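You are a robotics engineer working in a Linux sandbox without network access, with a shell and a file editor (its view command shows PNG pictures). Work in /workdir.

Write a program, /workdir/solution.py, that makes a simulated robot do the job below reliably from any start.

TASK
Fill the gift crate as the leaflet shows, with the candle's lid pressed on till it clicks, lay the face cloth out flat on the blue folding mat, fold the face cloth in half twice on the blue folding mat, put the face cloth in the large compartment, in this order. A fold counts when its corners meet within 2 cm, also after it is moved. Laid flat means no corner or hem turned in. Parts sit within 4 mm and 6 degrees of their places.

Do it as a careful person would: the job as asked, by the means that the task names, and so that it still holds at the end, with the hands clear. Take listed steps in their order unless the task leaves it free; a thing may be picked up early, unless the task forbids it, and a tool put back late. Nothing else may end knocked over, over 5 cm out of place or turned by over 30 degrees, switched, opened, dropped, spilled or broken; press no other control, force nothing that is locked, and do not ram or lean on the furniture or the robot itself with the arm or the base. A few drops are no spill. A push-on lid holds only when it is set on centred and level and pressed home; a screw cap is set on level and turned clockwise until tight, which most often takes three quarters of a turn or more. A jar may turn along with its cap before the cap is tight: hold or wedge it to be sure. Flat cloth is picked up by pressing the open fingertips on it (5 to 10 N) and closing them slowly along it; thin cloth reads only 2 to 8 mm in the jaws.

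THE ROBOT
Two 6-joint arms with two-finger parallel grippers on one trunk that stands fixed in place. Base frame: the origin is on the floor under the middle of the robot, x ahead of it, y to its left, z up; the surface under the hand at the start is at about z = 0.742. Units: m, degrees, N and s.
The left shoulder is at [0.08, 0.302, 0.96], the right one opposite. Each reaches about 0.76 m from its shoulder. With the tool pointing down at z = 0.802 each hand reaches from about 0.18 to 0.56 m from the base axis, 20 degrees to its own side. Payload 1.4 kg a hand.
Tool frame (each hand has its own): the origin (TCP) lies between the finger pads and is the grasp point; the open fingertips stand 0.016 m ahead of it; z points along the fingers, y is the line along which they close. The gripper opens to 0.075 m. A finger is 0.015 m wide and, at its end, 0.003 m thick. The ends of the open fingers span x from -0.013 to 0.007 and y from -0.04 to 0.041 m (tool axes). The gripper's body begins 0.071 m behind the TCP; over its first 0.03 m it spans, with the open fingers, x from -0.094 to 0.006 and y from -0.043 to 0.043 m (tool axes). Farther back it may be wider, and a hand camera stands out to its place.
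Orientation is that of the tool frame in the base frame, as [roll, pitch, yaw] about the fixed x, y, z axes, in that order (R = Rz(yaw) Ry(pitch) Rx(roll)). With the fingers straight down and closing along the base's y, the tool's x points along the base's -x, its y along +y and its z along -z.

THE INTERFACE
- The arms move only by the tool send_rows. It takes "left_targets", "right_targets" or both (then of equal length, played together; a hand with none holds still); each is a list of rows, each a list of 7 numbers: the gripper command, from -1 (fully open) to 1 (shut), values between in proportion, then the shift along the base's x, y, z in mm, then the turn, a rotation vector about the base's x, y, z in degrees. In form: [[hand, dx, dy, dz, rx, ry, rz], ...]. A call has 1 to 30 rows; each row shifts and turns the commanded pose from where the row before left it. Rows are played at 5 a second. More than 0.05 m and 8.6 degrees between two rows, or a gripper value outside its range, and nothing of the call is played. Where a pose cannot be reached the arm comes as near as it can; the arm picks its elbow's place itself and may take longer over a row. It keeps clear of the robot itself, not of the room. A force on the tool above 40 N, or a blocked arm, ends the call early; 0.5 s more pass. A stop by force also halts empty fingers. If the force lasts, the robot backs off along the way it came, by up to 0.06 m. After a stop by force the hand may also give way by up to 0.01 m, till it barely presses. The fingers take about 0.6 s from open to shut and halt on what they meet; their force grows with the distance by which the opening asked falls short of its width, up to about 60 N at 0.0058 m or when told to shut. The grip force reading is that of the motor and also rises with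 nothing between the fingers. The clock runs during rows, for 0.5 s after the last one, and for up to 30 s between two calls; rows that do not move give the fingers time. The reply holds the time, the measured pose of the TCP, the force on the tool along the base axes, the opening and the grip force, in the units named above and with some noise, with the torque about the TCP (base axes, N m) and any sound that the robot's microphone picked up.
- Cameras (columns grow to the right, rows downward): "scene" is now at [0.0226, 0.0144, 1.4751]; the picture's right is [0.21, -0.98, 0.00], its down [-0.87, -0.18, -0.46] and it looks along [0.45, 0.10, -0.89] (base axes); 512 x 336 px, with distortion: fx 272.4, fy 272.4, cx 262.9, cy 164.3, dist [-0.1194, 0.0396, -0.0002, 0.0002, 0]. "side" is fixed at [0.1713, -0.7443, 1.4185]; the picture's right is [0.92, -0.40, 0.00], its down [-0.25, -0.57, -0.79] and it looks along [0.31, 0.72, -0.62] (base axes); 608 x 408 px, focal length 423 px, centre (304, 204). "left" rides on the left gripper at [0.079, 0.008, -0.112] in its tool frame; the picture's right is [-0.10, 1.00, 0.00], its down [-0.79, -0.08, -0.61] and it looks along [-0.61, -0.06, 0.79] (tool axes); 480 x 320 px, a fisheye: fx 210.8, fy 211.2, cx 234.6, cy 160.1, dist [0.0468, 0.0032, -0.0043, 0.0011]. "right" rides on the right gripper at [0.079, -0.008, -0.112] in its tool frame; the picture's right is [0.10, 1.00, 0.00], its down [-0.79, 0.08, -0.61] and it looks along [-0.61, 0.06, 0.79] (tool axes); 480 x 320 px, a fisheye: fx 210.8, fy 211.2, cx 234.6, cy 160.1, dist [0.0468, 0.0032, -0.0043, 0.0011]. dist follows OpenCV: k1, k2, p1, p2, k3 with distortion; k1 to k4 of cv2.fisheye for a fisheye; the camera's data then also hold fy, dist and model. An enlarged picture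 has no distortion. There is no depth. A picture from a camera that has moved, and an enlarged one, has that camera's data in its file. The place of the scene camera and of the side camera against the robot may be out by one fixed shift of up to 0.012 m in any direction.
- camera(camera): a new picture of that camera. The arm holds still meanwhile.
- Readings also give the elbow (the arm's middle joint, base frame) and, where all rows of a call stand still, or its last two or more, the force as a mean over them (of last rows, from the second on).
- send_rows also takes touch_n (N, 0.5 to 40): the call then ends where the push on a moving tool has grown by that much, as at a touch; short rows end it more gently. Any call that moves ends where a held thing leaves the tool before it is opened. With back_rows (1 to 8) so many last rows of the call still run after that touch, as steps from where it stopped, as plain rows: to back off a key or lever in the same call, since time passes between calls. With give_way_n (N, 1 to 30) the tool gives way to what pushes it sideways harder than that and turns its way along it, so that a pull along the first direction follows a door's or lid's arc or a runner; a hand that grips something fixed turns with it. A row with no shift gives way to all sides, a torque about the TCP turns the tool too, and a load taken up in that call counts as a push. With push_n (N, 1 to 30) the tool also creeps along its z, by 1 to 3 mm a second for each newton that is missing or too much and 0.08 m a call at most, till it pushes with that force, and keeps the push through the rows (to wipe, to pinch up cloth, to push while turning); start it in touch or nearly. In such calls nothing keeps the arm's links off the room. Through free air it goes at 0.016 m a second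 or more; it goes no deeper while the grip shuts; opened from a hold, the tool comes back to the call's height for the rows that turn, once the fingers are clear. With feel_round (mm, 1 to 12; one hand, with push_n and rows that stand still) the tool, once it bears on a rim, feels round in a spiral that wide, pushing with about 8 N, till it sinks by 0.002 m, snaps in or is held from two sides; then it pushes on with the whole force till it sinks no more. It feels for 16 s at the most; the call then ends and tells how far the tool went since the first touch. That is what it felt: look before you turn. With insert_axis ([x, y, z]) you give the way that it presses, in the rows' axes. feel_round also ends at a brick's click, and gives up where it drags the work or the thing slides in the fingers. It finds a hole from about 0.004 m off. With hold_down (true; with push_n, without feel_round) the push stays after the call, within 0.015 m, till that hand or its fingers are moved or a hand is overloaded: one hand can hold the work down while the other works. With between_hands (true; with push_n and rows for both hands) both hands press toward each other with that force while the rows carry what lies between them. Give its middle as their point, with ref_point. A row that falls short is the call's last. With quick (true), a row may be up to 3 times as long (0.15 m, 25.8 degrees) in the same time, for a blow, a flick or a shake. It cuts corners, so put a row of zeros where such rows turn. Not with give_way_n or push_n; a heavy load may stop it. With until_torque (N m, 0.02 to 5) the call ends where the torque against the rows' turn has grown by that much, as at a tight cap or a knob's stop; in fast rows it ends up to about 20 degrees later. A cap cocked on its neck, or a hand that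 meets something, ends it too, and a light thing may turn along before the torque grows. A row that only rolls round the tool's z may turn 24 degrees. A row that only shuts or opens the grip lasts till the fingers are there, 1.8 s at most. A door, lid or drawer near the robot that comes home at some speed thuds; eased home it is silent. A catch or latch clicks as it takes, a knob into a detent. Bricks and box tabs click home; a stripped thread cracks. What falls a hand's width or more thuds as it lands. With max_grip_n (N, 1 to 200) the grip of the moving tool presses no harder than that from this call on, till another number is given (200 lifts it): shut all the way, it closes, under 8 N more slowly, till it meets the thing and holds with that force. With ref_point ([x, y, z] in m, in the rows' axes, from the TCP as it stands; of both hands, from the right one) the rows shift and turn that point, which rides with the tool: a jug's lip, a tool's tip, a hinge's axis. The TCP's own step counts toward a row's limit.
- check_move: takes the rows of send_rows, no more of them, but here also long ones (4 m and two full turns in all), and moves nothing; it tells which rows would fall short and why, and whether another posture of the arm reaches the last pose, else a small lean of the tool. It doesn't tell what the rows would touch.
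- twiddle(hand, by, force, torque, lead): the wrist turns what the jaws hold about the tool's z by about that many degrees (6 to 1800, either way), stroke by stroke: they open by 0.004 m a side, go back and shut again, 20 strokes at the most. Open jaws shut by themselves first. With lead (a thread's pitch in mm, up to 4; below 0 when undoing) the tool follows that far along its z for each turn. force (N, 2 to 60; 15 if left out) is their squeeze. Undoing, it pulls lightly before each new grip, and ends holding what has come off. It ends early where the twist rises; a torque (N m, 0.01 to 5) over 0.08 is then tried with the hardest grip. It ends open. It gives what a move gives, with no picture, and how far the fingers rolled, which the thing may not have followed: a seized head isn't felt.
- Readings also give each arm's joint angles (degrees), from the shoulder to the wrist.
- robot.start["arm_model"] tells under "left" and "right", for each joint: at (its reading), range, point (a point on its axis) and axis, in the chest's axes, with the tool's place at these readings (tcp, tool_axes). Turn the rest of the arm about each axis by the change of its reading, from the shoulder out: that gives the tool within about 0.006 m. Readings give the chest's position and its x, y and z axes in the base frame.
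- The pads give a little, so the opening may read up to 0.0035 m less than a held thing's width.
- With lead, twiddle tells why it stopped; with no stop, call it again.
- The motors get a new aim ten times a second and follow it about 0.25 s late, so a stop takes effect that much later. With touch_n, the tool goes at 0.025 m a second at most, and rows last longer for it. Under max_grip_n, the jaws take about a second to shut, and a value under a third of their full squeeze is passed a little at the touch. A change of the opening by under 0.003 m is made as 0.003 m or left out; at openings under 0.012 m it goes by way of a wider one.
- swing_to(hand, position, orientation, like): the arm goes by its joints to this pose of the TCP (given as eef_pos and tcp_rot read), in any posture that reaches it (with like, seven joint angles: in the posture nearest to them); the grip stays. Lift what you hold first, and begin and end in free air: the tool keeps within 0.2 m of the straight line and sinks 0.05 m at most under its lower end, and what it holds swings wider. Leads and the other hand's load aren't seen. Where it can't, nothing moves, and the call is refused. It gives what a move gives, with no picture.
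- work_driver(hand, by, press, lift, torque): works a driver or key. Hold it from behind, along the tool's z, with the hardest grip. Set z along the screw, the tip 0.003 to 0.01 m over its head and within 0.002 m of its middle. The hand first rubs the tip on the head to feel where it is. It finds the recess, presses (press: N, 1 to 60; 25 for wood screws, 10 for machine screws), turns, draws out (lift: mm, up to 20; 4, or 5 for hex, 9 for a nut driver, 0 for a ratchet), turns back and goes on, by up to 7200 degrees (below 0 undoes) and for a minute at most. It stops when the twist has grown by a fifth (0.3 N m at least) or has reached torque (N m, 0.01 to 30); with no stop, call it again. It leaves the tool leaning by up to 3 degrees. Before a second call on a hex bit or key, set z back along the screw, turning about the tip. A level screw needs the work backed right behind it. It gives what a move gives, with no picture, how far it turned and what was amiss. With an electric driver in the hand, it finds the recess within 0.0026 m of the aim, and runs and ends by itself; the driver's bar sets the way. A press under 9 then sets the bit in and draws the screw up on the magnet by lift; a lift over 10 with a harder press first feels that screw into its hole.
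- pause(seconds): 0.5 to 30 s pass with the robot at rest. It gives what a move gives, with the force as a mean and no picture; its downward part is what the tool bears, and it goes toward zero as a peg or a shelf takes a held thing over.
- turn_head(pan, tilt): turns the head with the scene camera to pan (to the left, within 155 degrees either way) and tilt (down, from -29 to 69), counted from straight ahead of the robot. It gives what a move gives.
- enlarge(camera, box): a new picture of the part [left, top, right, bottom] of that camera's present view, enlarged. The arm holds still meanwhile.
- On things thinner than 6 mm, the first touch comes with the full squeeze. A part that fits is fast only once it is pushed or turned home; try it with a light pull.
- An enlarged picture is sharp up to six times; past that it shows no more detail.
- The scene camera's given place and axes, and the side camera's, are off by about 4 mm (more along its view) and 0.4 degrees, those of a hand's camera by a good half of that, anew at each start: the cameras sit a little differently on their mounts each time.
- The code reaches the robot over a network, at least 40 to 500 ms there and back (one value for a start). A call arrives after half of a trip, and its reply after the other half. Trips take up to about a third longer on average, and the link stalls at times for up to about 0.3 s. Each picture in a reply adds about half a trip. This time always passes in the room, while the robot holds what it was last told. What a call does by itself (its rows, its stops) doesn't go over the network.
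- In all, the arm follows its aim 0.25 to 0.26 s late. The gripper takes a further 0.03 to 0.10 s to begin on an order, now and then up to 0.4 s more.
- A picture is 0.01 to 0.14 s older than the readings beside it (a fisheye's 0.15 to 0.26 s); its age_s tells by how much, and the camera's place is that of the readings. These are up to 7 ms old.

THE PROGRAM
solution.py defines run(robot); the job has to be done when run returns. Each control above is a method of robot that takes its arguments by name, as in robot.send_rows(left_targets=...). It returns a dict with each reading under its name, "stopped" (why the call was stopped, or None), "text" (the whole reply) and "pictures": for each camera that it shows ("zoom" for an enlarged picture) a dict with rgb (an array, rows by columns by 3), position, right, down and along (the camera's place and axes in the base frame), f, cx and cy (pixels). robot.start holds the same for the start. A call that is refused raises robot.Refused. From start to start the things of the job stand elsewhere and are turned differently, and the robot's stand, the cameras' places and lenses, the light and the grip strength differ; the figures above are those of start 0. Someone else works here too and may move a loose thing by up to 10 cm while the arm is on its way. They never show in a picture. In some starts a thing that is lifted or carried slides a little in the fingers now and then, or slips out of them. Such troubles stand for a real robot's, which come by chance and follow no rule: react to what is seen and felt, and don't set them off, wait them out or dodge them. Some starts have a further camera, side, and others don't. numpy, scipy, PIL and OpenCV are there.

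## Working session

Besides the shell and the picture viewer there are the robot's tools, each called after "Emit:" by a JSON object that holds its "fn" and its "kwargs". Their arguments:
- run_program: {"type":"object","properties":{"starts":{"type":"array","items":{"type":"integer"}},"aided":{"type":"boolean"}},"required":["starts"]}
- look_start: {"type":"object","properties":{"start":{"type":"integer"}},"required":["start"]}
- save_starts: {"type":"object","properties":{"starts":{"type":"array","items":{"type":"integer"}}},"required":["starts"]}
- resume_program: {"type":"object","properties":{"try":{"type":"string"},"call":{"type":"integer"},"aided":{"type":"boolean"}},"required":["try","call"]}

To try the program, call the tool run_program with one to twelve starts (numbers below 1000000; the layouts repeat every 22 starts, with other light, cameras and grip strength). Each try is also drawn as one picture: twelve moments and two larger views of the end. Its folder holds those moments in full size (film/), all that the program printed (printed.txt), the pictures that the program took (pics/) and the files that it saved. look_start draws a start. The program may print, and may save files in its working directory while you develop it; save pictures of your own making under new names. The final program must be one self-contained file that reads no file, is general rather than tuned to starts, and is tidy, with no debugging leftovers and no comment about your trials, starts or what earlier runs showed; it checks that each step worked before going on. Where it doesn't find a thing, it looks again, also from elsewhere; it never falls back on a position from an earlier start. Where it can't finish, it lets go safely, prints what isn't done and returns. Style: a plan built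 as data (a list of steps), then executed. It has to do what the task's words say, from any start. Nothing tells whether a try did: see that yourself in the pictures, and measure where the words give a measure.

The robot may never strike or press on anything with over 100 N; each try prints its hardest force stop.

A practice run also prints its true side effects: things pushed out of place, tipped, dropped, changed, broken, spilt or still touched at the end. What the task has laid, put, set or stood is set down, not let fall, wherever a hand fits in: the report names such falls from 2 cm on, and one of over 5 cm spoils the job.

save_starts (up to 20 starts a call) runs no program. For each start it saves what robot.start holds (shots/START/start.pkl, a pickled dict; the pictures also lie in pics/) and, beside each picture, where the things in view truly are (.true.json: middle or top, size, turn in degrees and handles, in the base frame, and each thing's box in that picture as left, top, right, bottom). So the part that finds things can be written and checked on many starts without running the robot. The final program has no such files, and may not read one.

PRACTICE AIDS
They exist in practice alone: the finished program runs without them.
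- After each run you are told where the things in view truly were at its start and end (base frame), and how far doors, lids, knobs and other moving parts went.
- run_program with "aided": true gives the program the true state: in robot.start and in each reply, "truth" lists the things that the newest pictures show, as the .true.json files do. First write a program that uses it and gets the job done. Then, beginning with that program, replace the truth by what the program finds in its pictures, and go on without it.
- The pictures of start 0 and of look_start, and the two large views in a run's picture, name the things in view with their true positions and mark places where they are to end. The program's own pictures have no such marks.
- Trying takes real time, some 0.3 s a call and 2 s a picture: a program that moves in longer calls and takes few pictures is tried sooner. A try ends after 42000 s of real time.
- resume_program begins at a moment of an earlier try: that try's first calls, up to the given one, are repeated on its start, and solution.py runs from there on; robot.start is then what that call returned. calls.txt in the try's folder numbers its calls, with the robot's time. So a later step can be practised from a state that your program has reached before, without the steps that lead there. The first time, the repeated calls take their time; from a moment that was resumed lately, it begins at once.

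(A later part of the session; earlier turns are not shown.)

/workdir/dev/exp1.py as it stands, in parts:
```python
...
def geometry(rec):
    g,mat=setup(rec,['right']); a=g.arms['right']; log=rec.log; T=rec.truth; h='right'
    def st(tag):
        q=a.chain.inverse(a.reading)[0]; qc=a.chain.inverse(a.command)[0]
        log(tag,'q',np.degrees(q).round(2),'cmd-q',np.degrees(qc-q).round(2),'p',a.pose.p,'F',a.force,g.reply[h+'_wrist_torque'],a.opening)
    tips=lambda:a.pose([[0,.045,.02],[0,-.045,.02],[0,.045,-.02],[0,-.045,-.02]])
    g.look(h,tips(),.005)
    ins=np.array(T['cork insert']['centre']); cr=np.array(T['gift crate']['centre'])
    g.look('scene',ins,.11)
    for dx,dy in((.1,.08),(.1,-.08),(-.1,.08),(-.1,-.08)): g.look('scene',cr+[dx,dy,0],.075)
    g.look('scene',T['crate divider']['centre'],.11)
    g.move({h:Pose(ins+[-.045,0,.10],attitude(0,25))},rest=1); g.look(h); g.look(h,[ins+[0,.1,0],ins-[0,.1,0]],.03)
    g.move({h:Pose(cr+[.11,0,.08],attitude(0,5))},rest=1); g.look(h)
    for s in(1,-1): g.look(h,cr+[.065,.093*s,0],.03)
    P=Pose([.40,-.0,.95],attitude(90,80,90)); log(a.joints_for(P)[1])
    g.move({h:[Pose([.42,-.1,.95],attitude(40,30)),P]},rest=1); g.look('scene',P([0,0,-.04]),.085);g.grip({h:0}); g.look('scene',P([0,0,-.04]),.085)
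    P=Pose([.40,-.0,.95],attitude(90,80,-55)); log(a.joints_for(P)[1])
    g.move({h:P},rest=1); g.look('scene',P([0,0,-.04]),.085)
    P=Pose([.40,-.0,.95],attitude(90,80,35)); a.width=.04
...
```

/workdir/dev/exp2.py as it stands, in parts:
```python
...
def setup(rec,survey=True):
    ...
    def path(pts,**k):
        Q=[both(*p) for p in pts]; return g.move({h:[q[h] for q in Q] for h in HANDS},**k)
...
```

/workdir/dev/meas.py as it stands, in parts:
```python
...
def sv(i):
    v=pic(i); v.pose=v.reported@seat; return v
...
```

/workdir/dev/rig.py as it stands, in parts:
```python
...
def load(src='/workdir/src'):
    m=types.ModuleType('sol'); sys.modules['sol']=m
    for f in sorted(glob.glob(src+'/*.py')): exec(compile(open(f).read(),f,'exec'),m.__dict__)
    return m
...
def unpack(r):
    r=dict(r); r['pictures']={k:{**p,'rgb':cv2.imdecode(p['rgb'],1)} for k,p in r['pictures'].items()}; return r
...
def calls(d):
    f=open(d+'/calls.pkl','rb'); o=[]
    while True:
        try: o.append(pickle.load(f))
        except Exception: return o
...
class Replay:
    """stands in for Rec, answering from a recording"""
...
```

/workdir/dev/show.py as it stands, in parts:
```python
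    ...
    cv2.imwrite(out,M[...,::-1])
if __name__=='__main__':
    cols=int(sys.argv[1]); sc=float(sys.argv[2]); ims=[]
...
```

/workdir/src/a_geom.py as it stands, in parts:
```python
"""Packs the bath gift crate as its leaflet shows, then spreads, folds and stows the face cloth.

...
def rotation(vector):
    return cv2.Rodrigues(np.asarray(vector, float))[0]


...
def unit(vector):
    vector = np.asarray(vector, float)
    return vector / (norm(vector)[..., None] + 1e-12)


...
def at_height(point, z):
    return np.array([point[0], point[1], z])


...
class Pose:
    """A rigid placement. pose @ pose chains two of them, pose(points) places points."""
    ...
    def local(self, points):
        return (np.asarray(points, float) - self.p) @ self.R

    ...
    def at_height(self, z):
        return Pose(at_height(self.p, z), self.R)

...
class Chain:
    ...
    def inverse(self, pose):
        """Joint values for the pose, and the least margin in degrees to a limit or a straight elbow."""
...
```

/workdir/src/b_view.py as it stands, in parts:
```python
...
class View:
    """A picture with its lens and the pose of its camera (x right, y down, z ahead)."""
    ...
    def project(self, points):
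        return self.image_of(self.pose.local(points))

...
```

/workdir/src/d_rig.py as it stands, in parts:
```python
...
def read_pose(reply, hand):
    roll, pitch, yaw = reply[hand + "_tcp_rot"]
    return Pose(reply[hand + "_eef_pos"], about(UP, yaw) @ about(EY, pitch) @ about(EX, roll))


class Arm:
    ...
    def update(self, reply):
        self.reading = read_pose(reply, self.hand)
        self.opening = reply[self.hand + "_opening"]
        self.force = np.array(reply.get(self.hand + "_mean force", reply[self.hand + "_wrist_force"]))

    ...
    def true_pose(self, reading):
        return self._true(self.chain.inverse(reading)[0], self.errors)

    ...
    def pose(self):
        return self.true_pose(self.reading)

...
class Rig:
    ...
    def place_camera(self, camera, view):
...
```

View /workdir/view/a.png

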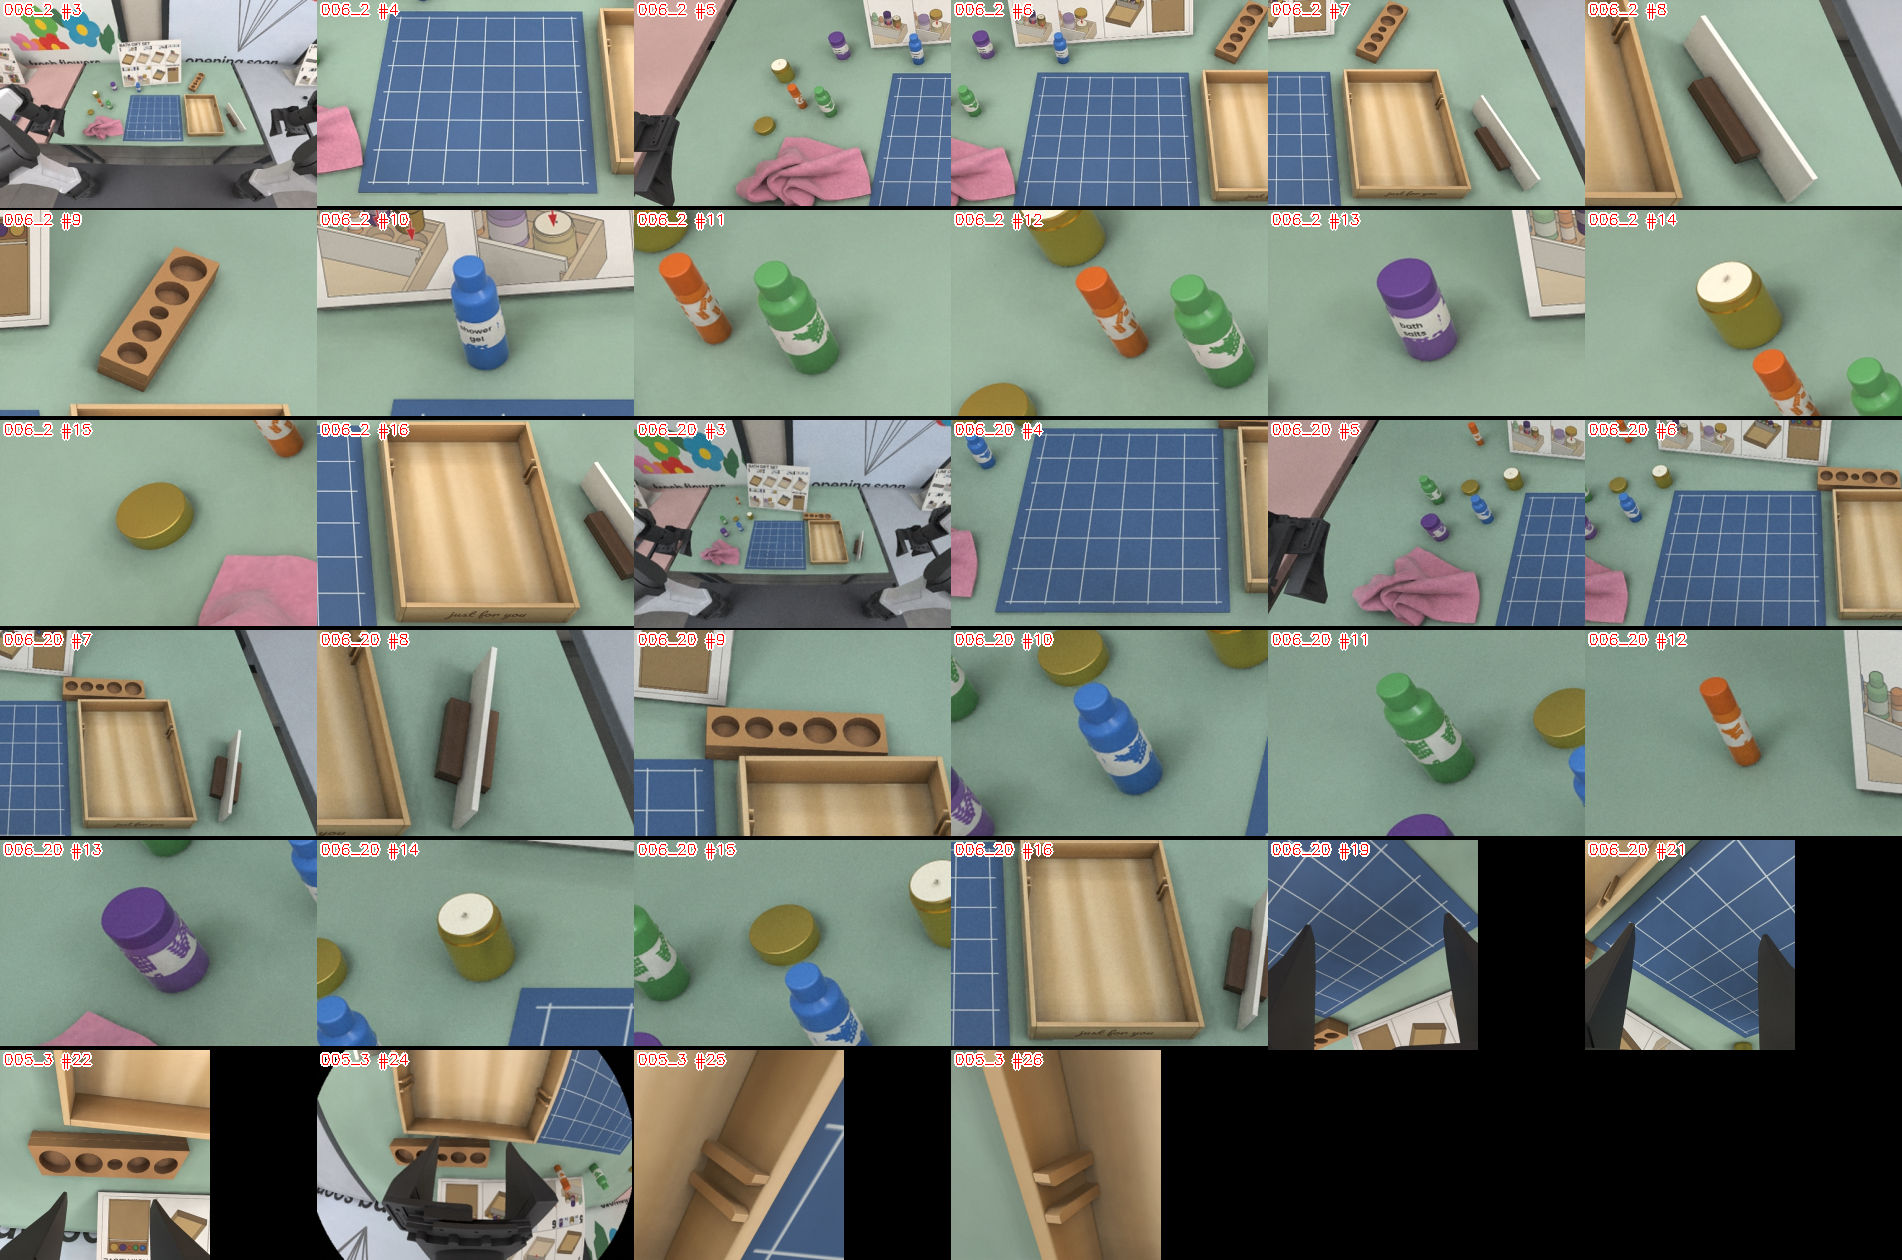

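```bash
cd /workdir; grep -E 'step|arrive|pause' runs/005_start3/log.txt | cut -c1-130; cat > dev/lag.py <<'E'
import sys; sys.path.insert(0,'/workdir/dev')
from cl import *
for s in(2,6,15,20,18,4,12,7):
    C=calls('/workdir/runs/006_start%d'%s); st=unpack(C[0][2])
    for h in HANDS:
        a=Arm(h,st); L=[]
        for name,k,r in C[1:35]:
            if name!='send_rows': continue
            for row in k.get(h+'_targets',[]): a.command=Pose(a.command.p+np.array(row[1:4])/1000,rotation(np.radians(row[4:]))@a.command.R)
            a.update(r); L.append(np.degrees(a.chain.inverse(a.command)[0]-a.chain.inverse(a.reading)[0]))
        L=np.array(L[1:]); print(s,h,L.min(0).round(2),L.max(0).round(2))
print(st['arm_model']['right']); print(C[17][2]['text'])
E
python3 dev/lag.py
```

```text
[37 52s] arrive q [ 61.18  41.25 -26.14 -31.03  -1.9   18.18] cmd-q [ 0.11  0.32  0.04 -1.19  0.55  0.48] p [0.397  0.0325 0.8044]
[39 53s] pause q [ 61.25  41.32 -25.89 -32.05  -1.76  18.24] cmd-q [ 0.05  0.25 -0.21 -0.17  0.41  0.42] p [0.3988 0.0345 0.803 ] 
[40 55s] pause q [ 61.24  41.32 -25.86 -32.08  -1.76  18.23] cmd-q [ 0.05  0.26 -0.25 -0.14  0.42  0.43] p [0.3988 0.0344 0.8029] 
[41 56s] pause q [ 61.24  41.32 -25.86 -32.08  -1.76  18.23] cmd-q [ 0.05  0.26 -0.25 -0.14  0.42  0.43] p [0.3988 0.0344 0.8029] 
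[42 57s] step 0.5 q [ 61.75  41.89 -25.81 -31.99  -1.37  18.63] cmd-q [0.04 0.19 0.21 0.28 0.53 0.52] p [0.3948 0.0353 0.7982] F [
[43 58s] step 1.0 q [ 62.26  42.38 -25.32 -31.55  -0.73  19.05] cmd-q [0.03 0.2  0.22 0.33 0.39 0.61] p [0.3887 0.0327 0.7922] F [
[44 59s] step 1.3 q [ 62.44  42.46 -24.53 -31.42  -0.64  19.23] cmd-q [ 0.15  0.41 -0.28  0.51  0.6   0.72] p [0.384  0.0297 0.788
[45 60s] step 1.5 q [ 62.59  42.8  -24.63 -31.15  -0.41  19.48] cmd-q [0.2  0.28 0.03 0.43 0.57 0.67] p [0.3824 0.0291 0.7861] F [
[46 61s] step 1.7 q [ 62.86  42.9  -24.19 -31.08  -0.27  19.85] cmd-q [ 0.13  0.38 -0.21  0.56  0.63  0.5 ] p [0.3787 0.0282 0.783
[47 62s] step 1.4 q [ 62.71  43.08 -25.13 -30.61   0.06  19.89] cmd-q [-0.01 -0.11  0.43 -0.21  0.    0.17] p [0.3824 0.0289 0.785
[48 63s] step 1.1 q [ 62.51  42.96 -25.23 -30.69  -0.02  19.89] cmd-q [-0.11 -0.28  0.23 -0.43 -0.22 -0.13] p [0.3843 0.0289 0.787
[49 64s] step 0.8 q [ 62.2   42.85 -25.61 -30.8   -0.09  19.87] cmd-q [-0.11 -0.47  0.31 -0.61 -0.46 -0.42] p [0.388  0.0295 0.789
[50 65s] step 0.5 q [ 61.82  42.76 -25.91 -30.94  -0.54  19.5 ] cmd-q [-0.03 -0.69  0.31 -0.78 -0.3  -0.34] p [0.3913 0.0299 0.791
[51 66s] step 0.2 q [ 61.58  42.26 -26.2  -31.36  -0.74  19.24] cmd-q [-0.08 -0.49  0.29 -0.65 -0.4  -0.39] p [0.3958 0.0323 0.796
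[52 67s] step -0.1 q [ 61.29  41.73 -25.97 -32.06  -0.97  18.95] cmd-q [-0.09 -0.25 -0.23 -0.25 -0.48 -0.39] p [0.3994 0.0331 0.80
[53 68s] step -0.4 q [ 60.91  41.69 -26.73 -32.08  -1.44  18.58] cmd-q [-0.02 -0.51  0.22 -0.54 -0.31 -0.32] p [0.404  0.0348 0.80
[54 69s] step -0.6 q [ 60.66  41.58 -26.99 -32.31  -1.69  18.33] cmd-q [ 0.04 -0.6   0.29 -0.5  -0.26 -0.27] p [0.4071 0.0356 0.80
[55 70s] step 0.0 q [ 61.12  41.53 -25.78 -32.47  -1.61  18.4 ] cmd-q [ 0.18  0.05 -0.33  0.26  0.26  0.26] p [0.4002 0.0339 0.801
[56 71s] step 0.3 q [ 61.53  41.74 -25.81 -32.04  -1.4   18.51] cmd-q [0.07 0.14 0.01 0.12 0.36 0.45] p [0.3966 0.0344 0.7994] F [
[57 72s] step 0.6 q [ 61.86  42.04 -25.8  -31.65  -1.24  18.84] cmd-q [0.03 0.13 0.3  0.04 0.5  0.42] p [0.3931 0.0344 0.7969] F [
[58 73s] step 1.0 q [ 62.28  42.25 -25.25 -31.5   -0.8   19.16] cmd-q [0.01 0.33 0.15 0.28 0.46 0.5 ] p [0.3882 0.0328 0.7929] F [
2 left [-0.26 -0.23 -0.56 -0.55 -0.66 -0.64] [-0.11  0.33 -0.05  0.7   0.43  0.47]
2 right [-0.38 -0.45 -1.6  -0.68 -0.65 -0.55] [0.26 0.93 0.33 1.33 0.71 0.98]
6 left [-0.05 -0.5  -0.7  -0.66 -0.52 -0.65] [0.07 0.38 0.32 0.97 0.56 0.58]
6 right [-0.   -0.49 -0.78 -0.3  -0.46 -0.51] [0.27 0.55 0.16 0.64 0.88 0.86]
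15 left [-0.04 -0.34 -0.64 -0.58 -0.52 -0.53] [0.06 0.51 0.37 0.18 0.57 0.56]
15 right [-0.14 -0.08 -0.24 -0.52 -0.39 -0.58] [0.11 0.37 0.04 0.24 0.52 0.73]
20 left [-0.19 -0.19 -0.71 -0.47 -0.68 -0.89] [-0.    0.66  0.2   0.68  0.45  0.63]
20 right [-0.44 -0.39 -1.21 -0.45 -0.53 -0.8 ] [-0.05  0.59  0.5   1.38  0.59  0.56]
18 left [-0.11 -0.19 -0.99 -0.56 -0.45 -0.46] [0.22 0.79 0.02 0.31 0.72 0.64]
18 right [-0.26 -0.31 -0.81 -0.75 -0.62 -0.67] [0.31 0.64 0.23 0.7  0.63 0.87]
4 left [-0.12 -0.39 -0.5  -0.07 -0.5  -0.69] [0.19 0.54 0.16 0.34 0.59 0.7 ]
4 right [-0.13 -0.38 -0.85 -0.39 -0.48 -0.53] [0.03 0.51 0.16 0.9  0.57 0.5 ]
12 left [-0.2  -0.27 -0.45 -0.96 -0.62 -0.6 ] [0.13 0.33 0.27 0.45 0.64 0.55]
12 right [-0.14 -0.5  -0.21 -0.57 -0.53 -0.73] [0.34 0.32 0.19 0.48 0.78 0.88]
7 left [-0.06 -0.26 -0.81 -0.71 -0.72 -0.59] [0.22 0.7  0.18 0.11 0.81 0.81]
7 right [-0.1  -0.35 -0.78 -0.61 -0.67 -0.75] [0.01 0.7  0.24 0.75 0.42 0.66]
{'at': [30.82, 15.27, 0.0, 91.1, 73.29, 89.64, 30.17], 'range': [[-148.0, 173.0], [-88.0, 118.0], [0.0, 0.0], [2.0, 175.0], [-88.0, 88.0], [2.0, 178.0], [-118.0, 118.0]], 'point': [[0.06, -0.3, -0.0409], [0.0772, -0.2897, 0.0], [0.0772, -0.2897, 0.0], [0.1369, -0.2541, 0.2547], [0.3533, -0.125, 0.2432], [0.3876, -0.1045, 0.1694], [0.3537, -0.1245, 0.1339]], 'axis': [[0.0, 0.0, 1.0], [-0.5124, 0.8588, 0.0], [0.0, 0.0, 0.0], [-0.5124, 0.8588, 0.0], [-0.5124, 0.8588, 0.0], [-0.8587, -0.5124, -0.0059], [0.0018, 0.0085, -1.0]], 'slides': [False, False, False, False, False, False, False], 'tcp': [0.31, -0.1239, 0.0028], 'tool_axes': [[-0.9999, -0.0115, -0.0019], [-0.0115, 0.9999, 0.0084], [0.0018, 0.0085, -1.0]]}
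clock: 18.2
left_eef_pos: [0.4605, 0.1258, 0.8828]
left_tcp_rot: [-179.7, 10.1, 139.4]
left_wrist_force: [-4.2, 1.8, -0.4]
left_mean force: [-2.14, 0.59, -0.12]
left_wrist_torque: [-0.01, 0.0, -0.02]
left_opening: 0.075
left_grasp_force: 0.2
left_joint angles: [23.9, 39.6, 0.0, 72.4, 58.4, 86.9, -16.4]
left_elbow: [0.2321, 0.224, 1.1628]
right_eef_pos: [0.4588, -0.1944, 0.8825]
right_tcp_rot: [179.8, 10.4, -139.8]
right_wrist_force: [-0.9, -0.5, 0.2]
right_mean force: [-1.57, -0.32, -0.19]
right_wrist_torque: [-0.01, -0.03, 0.04]
right_opening: 0.075
right_grasp_force: 0.0
right_joint angles: [15.5, 33.7, 0.0, 82.2, 54.8, 85.5, -24.3]
right_elbow: [0.2201, -0.255, 1.1801]
left joints allow a turn about the tool's z of: [100.0, -140.0]
right joints allow a turn about the tool's z of: [150.0, -90.0]
chest position: [-0.0001, -0.0, 0.9599]
chest axes: [[1.0, 0.0, 0.0], [0.0, 1.0, 0.0], [0.0, 0.0, 1.0]]
head pan, tilt: [0.0, 54.0]
```

```bash
cd /workdir; cat > dev/data.py <<'E'
import sys; sys.path.insert(0,'/workdir/dev')
from exp2 import *
import json
def survey(s):
    rec=Replay('/workdir/runs/006_start%d'%s); g,mat=setup(rec); V={}
    for i in range(3,34):
        name,k,r=rec.C[i]
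        if r['pictures']:
            V[i]=g.place_camera(k['camera'],View(list(unpack(r)['pictures'].values())[0],g.gains[k['camera']])); V[i].cam=k['camera']
    return g,mat,V,rec.truth
def layout(i):
    T={}
    for f in glob.glob(f'/workdir/shots/{i}/pics/*.true.json'):
        j=json.load(open(f))
        for t in (j if isinstance(j,list) else j['things']): T[t['name']]=t
    return T
def rect(v,O,U,V,ur,vr,s,step=10):
    u,w=np.meshgrid(np.arange(ur[0]*s,ur[1]*s)/s,np.arange(vr[0]*s,vr[1]*s)/s)
    px=v.project(O+u[...,None]*U/1000+w[...,None]*V/1000).astype(np.float32)
    im=(np.clip(cv2.remap(v.rgb,px[...,0],px[...,1],cv2.INTER_CUBIC),0,1)*255).astype(np.uint8)
    for x in range(ur[0],ur[1]):
        if x%step==0:
            cv2.putText(im,str(x),(int((x-ur[0])*s)-8,10),0,.35,(255,0,0))
            for y in range(vr[0],vr[1]):
                if y%step==0: cv2.drawMarker(im,(int((x-ur[0])*s),int((y-vr[0])*s)),(255,0,0),0,5); cv2.putText(im,str(y),(0,int((y-vr[0])*s)+3),0,.35,(255,0,0))
    return im
def save(rows,f='/workdir/view/a.png'):
    R=[]
    for r in rows:
        h=max(i.shape[0] for i in r); R.append(np.hstack([np.pad(i,((0,h-i.shape[0]),(0,4),(0,0))) for i in r]))
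    w=max(i.shape[1] for i in R); cv2.imwrite(f,np.vstack([np.pad(i,((0,4),(0,w-i.shape[1]),(0,0))) for i in R])[...,::-1])
if __name__=='__main__':
    g,mat,V,T=survey(2); row=[]
    for i,n in zip(range(10,16),('shower gel bottle','lotion bottle','lip balm stick','bath salts jar','travel candle','candle lid')):
        print(T[n]); v=V[i]; O=at_height(T[n]['centre'],.74); U=unit(np.cross(O-v.pose.p,UP))
        if i!=11: row.append(rect(v,O,U,-UP,(-25,25),(-100,25),7))
    save([row])
    for n in('crate divider','cork insert','gift crate'): print(T[n])
    for i in range(22):
        T=layout(i); c=np.array(T['gift crate']['centre'][:2])
        f=lambda n:(T[n]['centre'][:2],T[n]['yaw']) if n in T else None
        print(i,c,'ins',f('cork insert'),'div',f('crate divider'))
E
python3 dev/data.py
```

```text
{'name': 'shower gel bottle', 'centre': [0.683, 0.18, 0.781], 'size': [0.028, 0.028, 0.082], 'yaw': -94.0, 'tilt': 0, 'foot_top_z': [0.74, 0.822]}
{'name': 'lotion bottle', 'centre': [0.539, 0.352, 0.781], 'size': [0.028, 0.028, 0.082], 'yaw': -173.0, 'tilt': 0, 'foot_top_z': [0.74, 0.822]}
{'name': 'lip balm stick', 'centre': [0.556, 0.415, 0.774], 'size': [0.018, 0.018, 0.068], 'yaw': 67.0, 'tilt': 0, 'foot_top_z': [0.74, 0.808]}
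{'name': 'bath salts jar', 'centre': [0.701, 0.359, 0.771], 'size': [0.034, 0.034, 0.062], 'yaw': -90.0, 'tilt': 0, 'foot_top_z': [0.74, 0.802]}
{'name': 'travel candle', 'centre': [0.635, 0.474, 0.762], 'size': [0.038, 0.038, 0.044], 'yaw': -21.0, 'tilt': 0, 'foot_top_z': [0.74, 0.784]}
{'name': 'candle lid', 'centre': [0.501, 0.478, 0.746], 'size': [0.039, 0.039, 0.013], 'yaw': -23.0, 'tilt': 0, 'foot_top_z': [0.74, 0.753]}
{'name': 'crate divider', 'centre': [0.449, -0.425, 0.771], 'size': [0.19, 0.006, 0.052], 'yaw': 16.0, 'tilt': 0, 'foot_top_z': [0.745, 0.797]}
{'name': 'cork insert', 'centre': [0.763, -0.239, 0.753], 'size': [0.189, 0.052, 0.026], 'yaw': -32.0, 'tilt': 0, 'foot_top_z': [0.74, 0.766]}
{'name': 'gift crate', 'centre': [0.48, -0.23, 0.763], 'size': [0.204, 0.274, 0.046], 'yaw': -90.0, 'tilt': 0, 'foot_top_z': [0.74, 0.786]}
0 [ 0.38 -0.23] ins ([0.565, -0.241], -93.0) div ([0.47, -0.42], -6.0)
1 [ 0.48 -0.38] ins ([0.735, -0.475], -21.0) div ([0.518, -0.563], -19.0)
2 [ 0.48 -0.23] ins ([0.763, -0.239], -32.0) div ([0.449, -0.425], 16.0)
3 [ 0.43 -0.18] ins ([0.632, -0.236], -86.0) div ([0.36, -0.335], 7.0)
4 [ 0.43 -0.18] ins ([0.642, -0.291], 92.0) div ([0.415, -0.34], 13.0)
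5 [ 0.38 -0.38] ins ([0.651, -0.485], 31.0) div ([0.431, -0.557], 18.0)
6 [ 0.48 -0.23] ins ([0.766, -0.209], -171.0) div ([0.491, -0.414], -17.0)
7 [ 0.48 -0.33] ins ([0.721, -0.439], -53.0) div ([0.467, -0.516], 16.0)
8 [ 0.43 -0.23] ins ([0.623, -0.045], -89.0) div ([0.357, -0.397], -17.0)
9 [ 0.48 -0.28] ins ([0.747, -0.381], -156.0) div ([0.441, -0.428], 5.0)
10 [ 0.48 -0.33] ins ([0.757, -0.342], -124.0) div ([0.47, -0.513], -11.0)
11 [ 0.38 -0.18] ins ([0.607, -0.3], -108.0) div ([0.389, -0.351], -16.0)
12 [ 0.43 -0.33] ins ([0.686, -0.339], 105.0) div ([0.447, -0.521], -8.0)
13 [ 0.53 -0.38] ins ([0.786, -0.465], -167.0) div ([0.524, -0.565], -5.0)
14 [ 0.43 -0.33] ins ([0.672, -0.359], -127.0) div ([0.392, -0.524], 2.0)
15 [ 0.43 -0.23] ins ([0.616, -0.265], -85.0) div ([0.37, -0.395], 25.0)
16 [ 0.48 -0.38] ins ([0.72, -0.48], 91.0) div ([0.441, -0.536], 16.0)
17 [ 0.43 -0.18] ins ([0.623, -0.171], -92.0) div ([0.352, -0.366], -34.0)
18 [ 0.43 -0.23] ins ([0.617, -0.228], -86.0) div ([0.381, -0.426], 18.0)
19 [ 0.48 -0.33] ins ([0.679, -0.195], 92.0) div ([0.456, -0.486], -16.0)
20 [ 0.43 -0.18] ins ([0.617, -0.142], -93.0) div ([0.392, -0.374], -21.0)
21 [ 0.48 -0.33] ins ([0.755, -0.397], -78.0) div ([0.474, -0.491], -22.0)
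```

View /workdir/view/a.png

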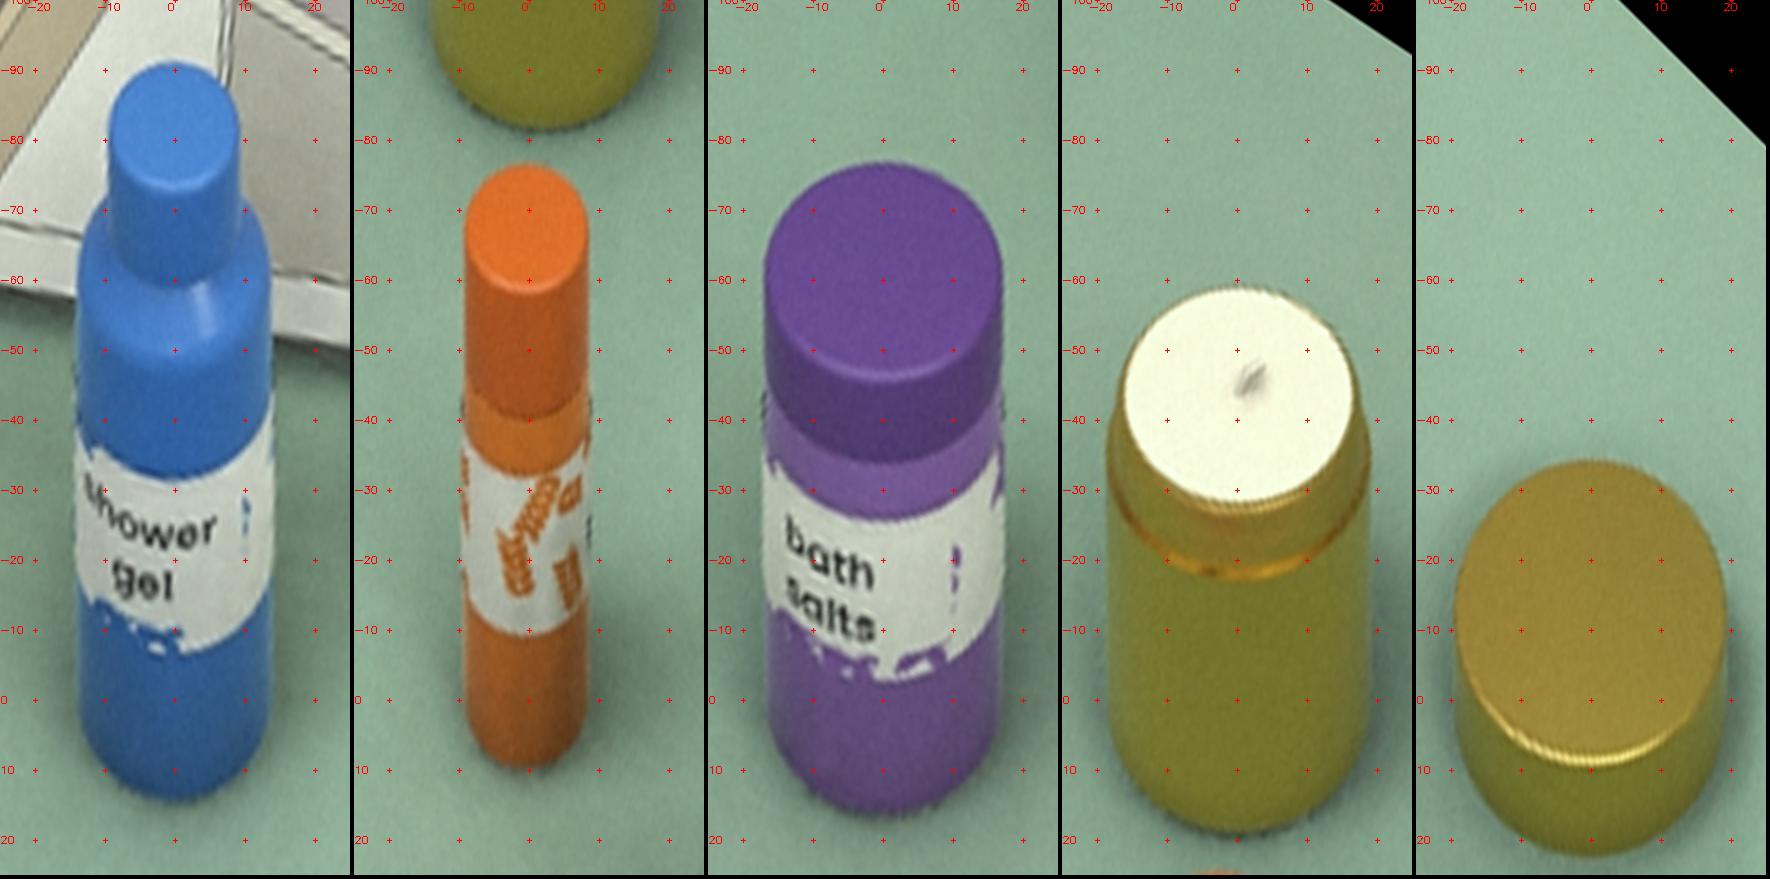

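```bash
cd /workdir; cat > /tmp/m.py <<'E'
import sys; sys.path.insert(0,'dev')
from meas import *
T=a.true_pose(read_pose(C[33][2],'right')); i1=rect(sv(34),T([0,-.008,0]),T.R[:,2],T.R[:,0],(-190,30),(-110,120),3.6,20)
T=a.true_pose(read_pose(C[35][2],'right')); i2=rect(sv(36),T([0.007,0,0]),T.R[:,2],T.R[:,1],(-130,30),(-70,70),5.5)
print(T.local(sv(36).pose.p))
save([[i1,i2]])
E
python3 /tmp/m.py
```

```text
[-0.6414  0.0027 -0.1006]
```

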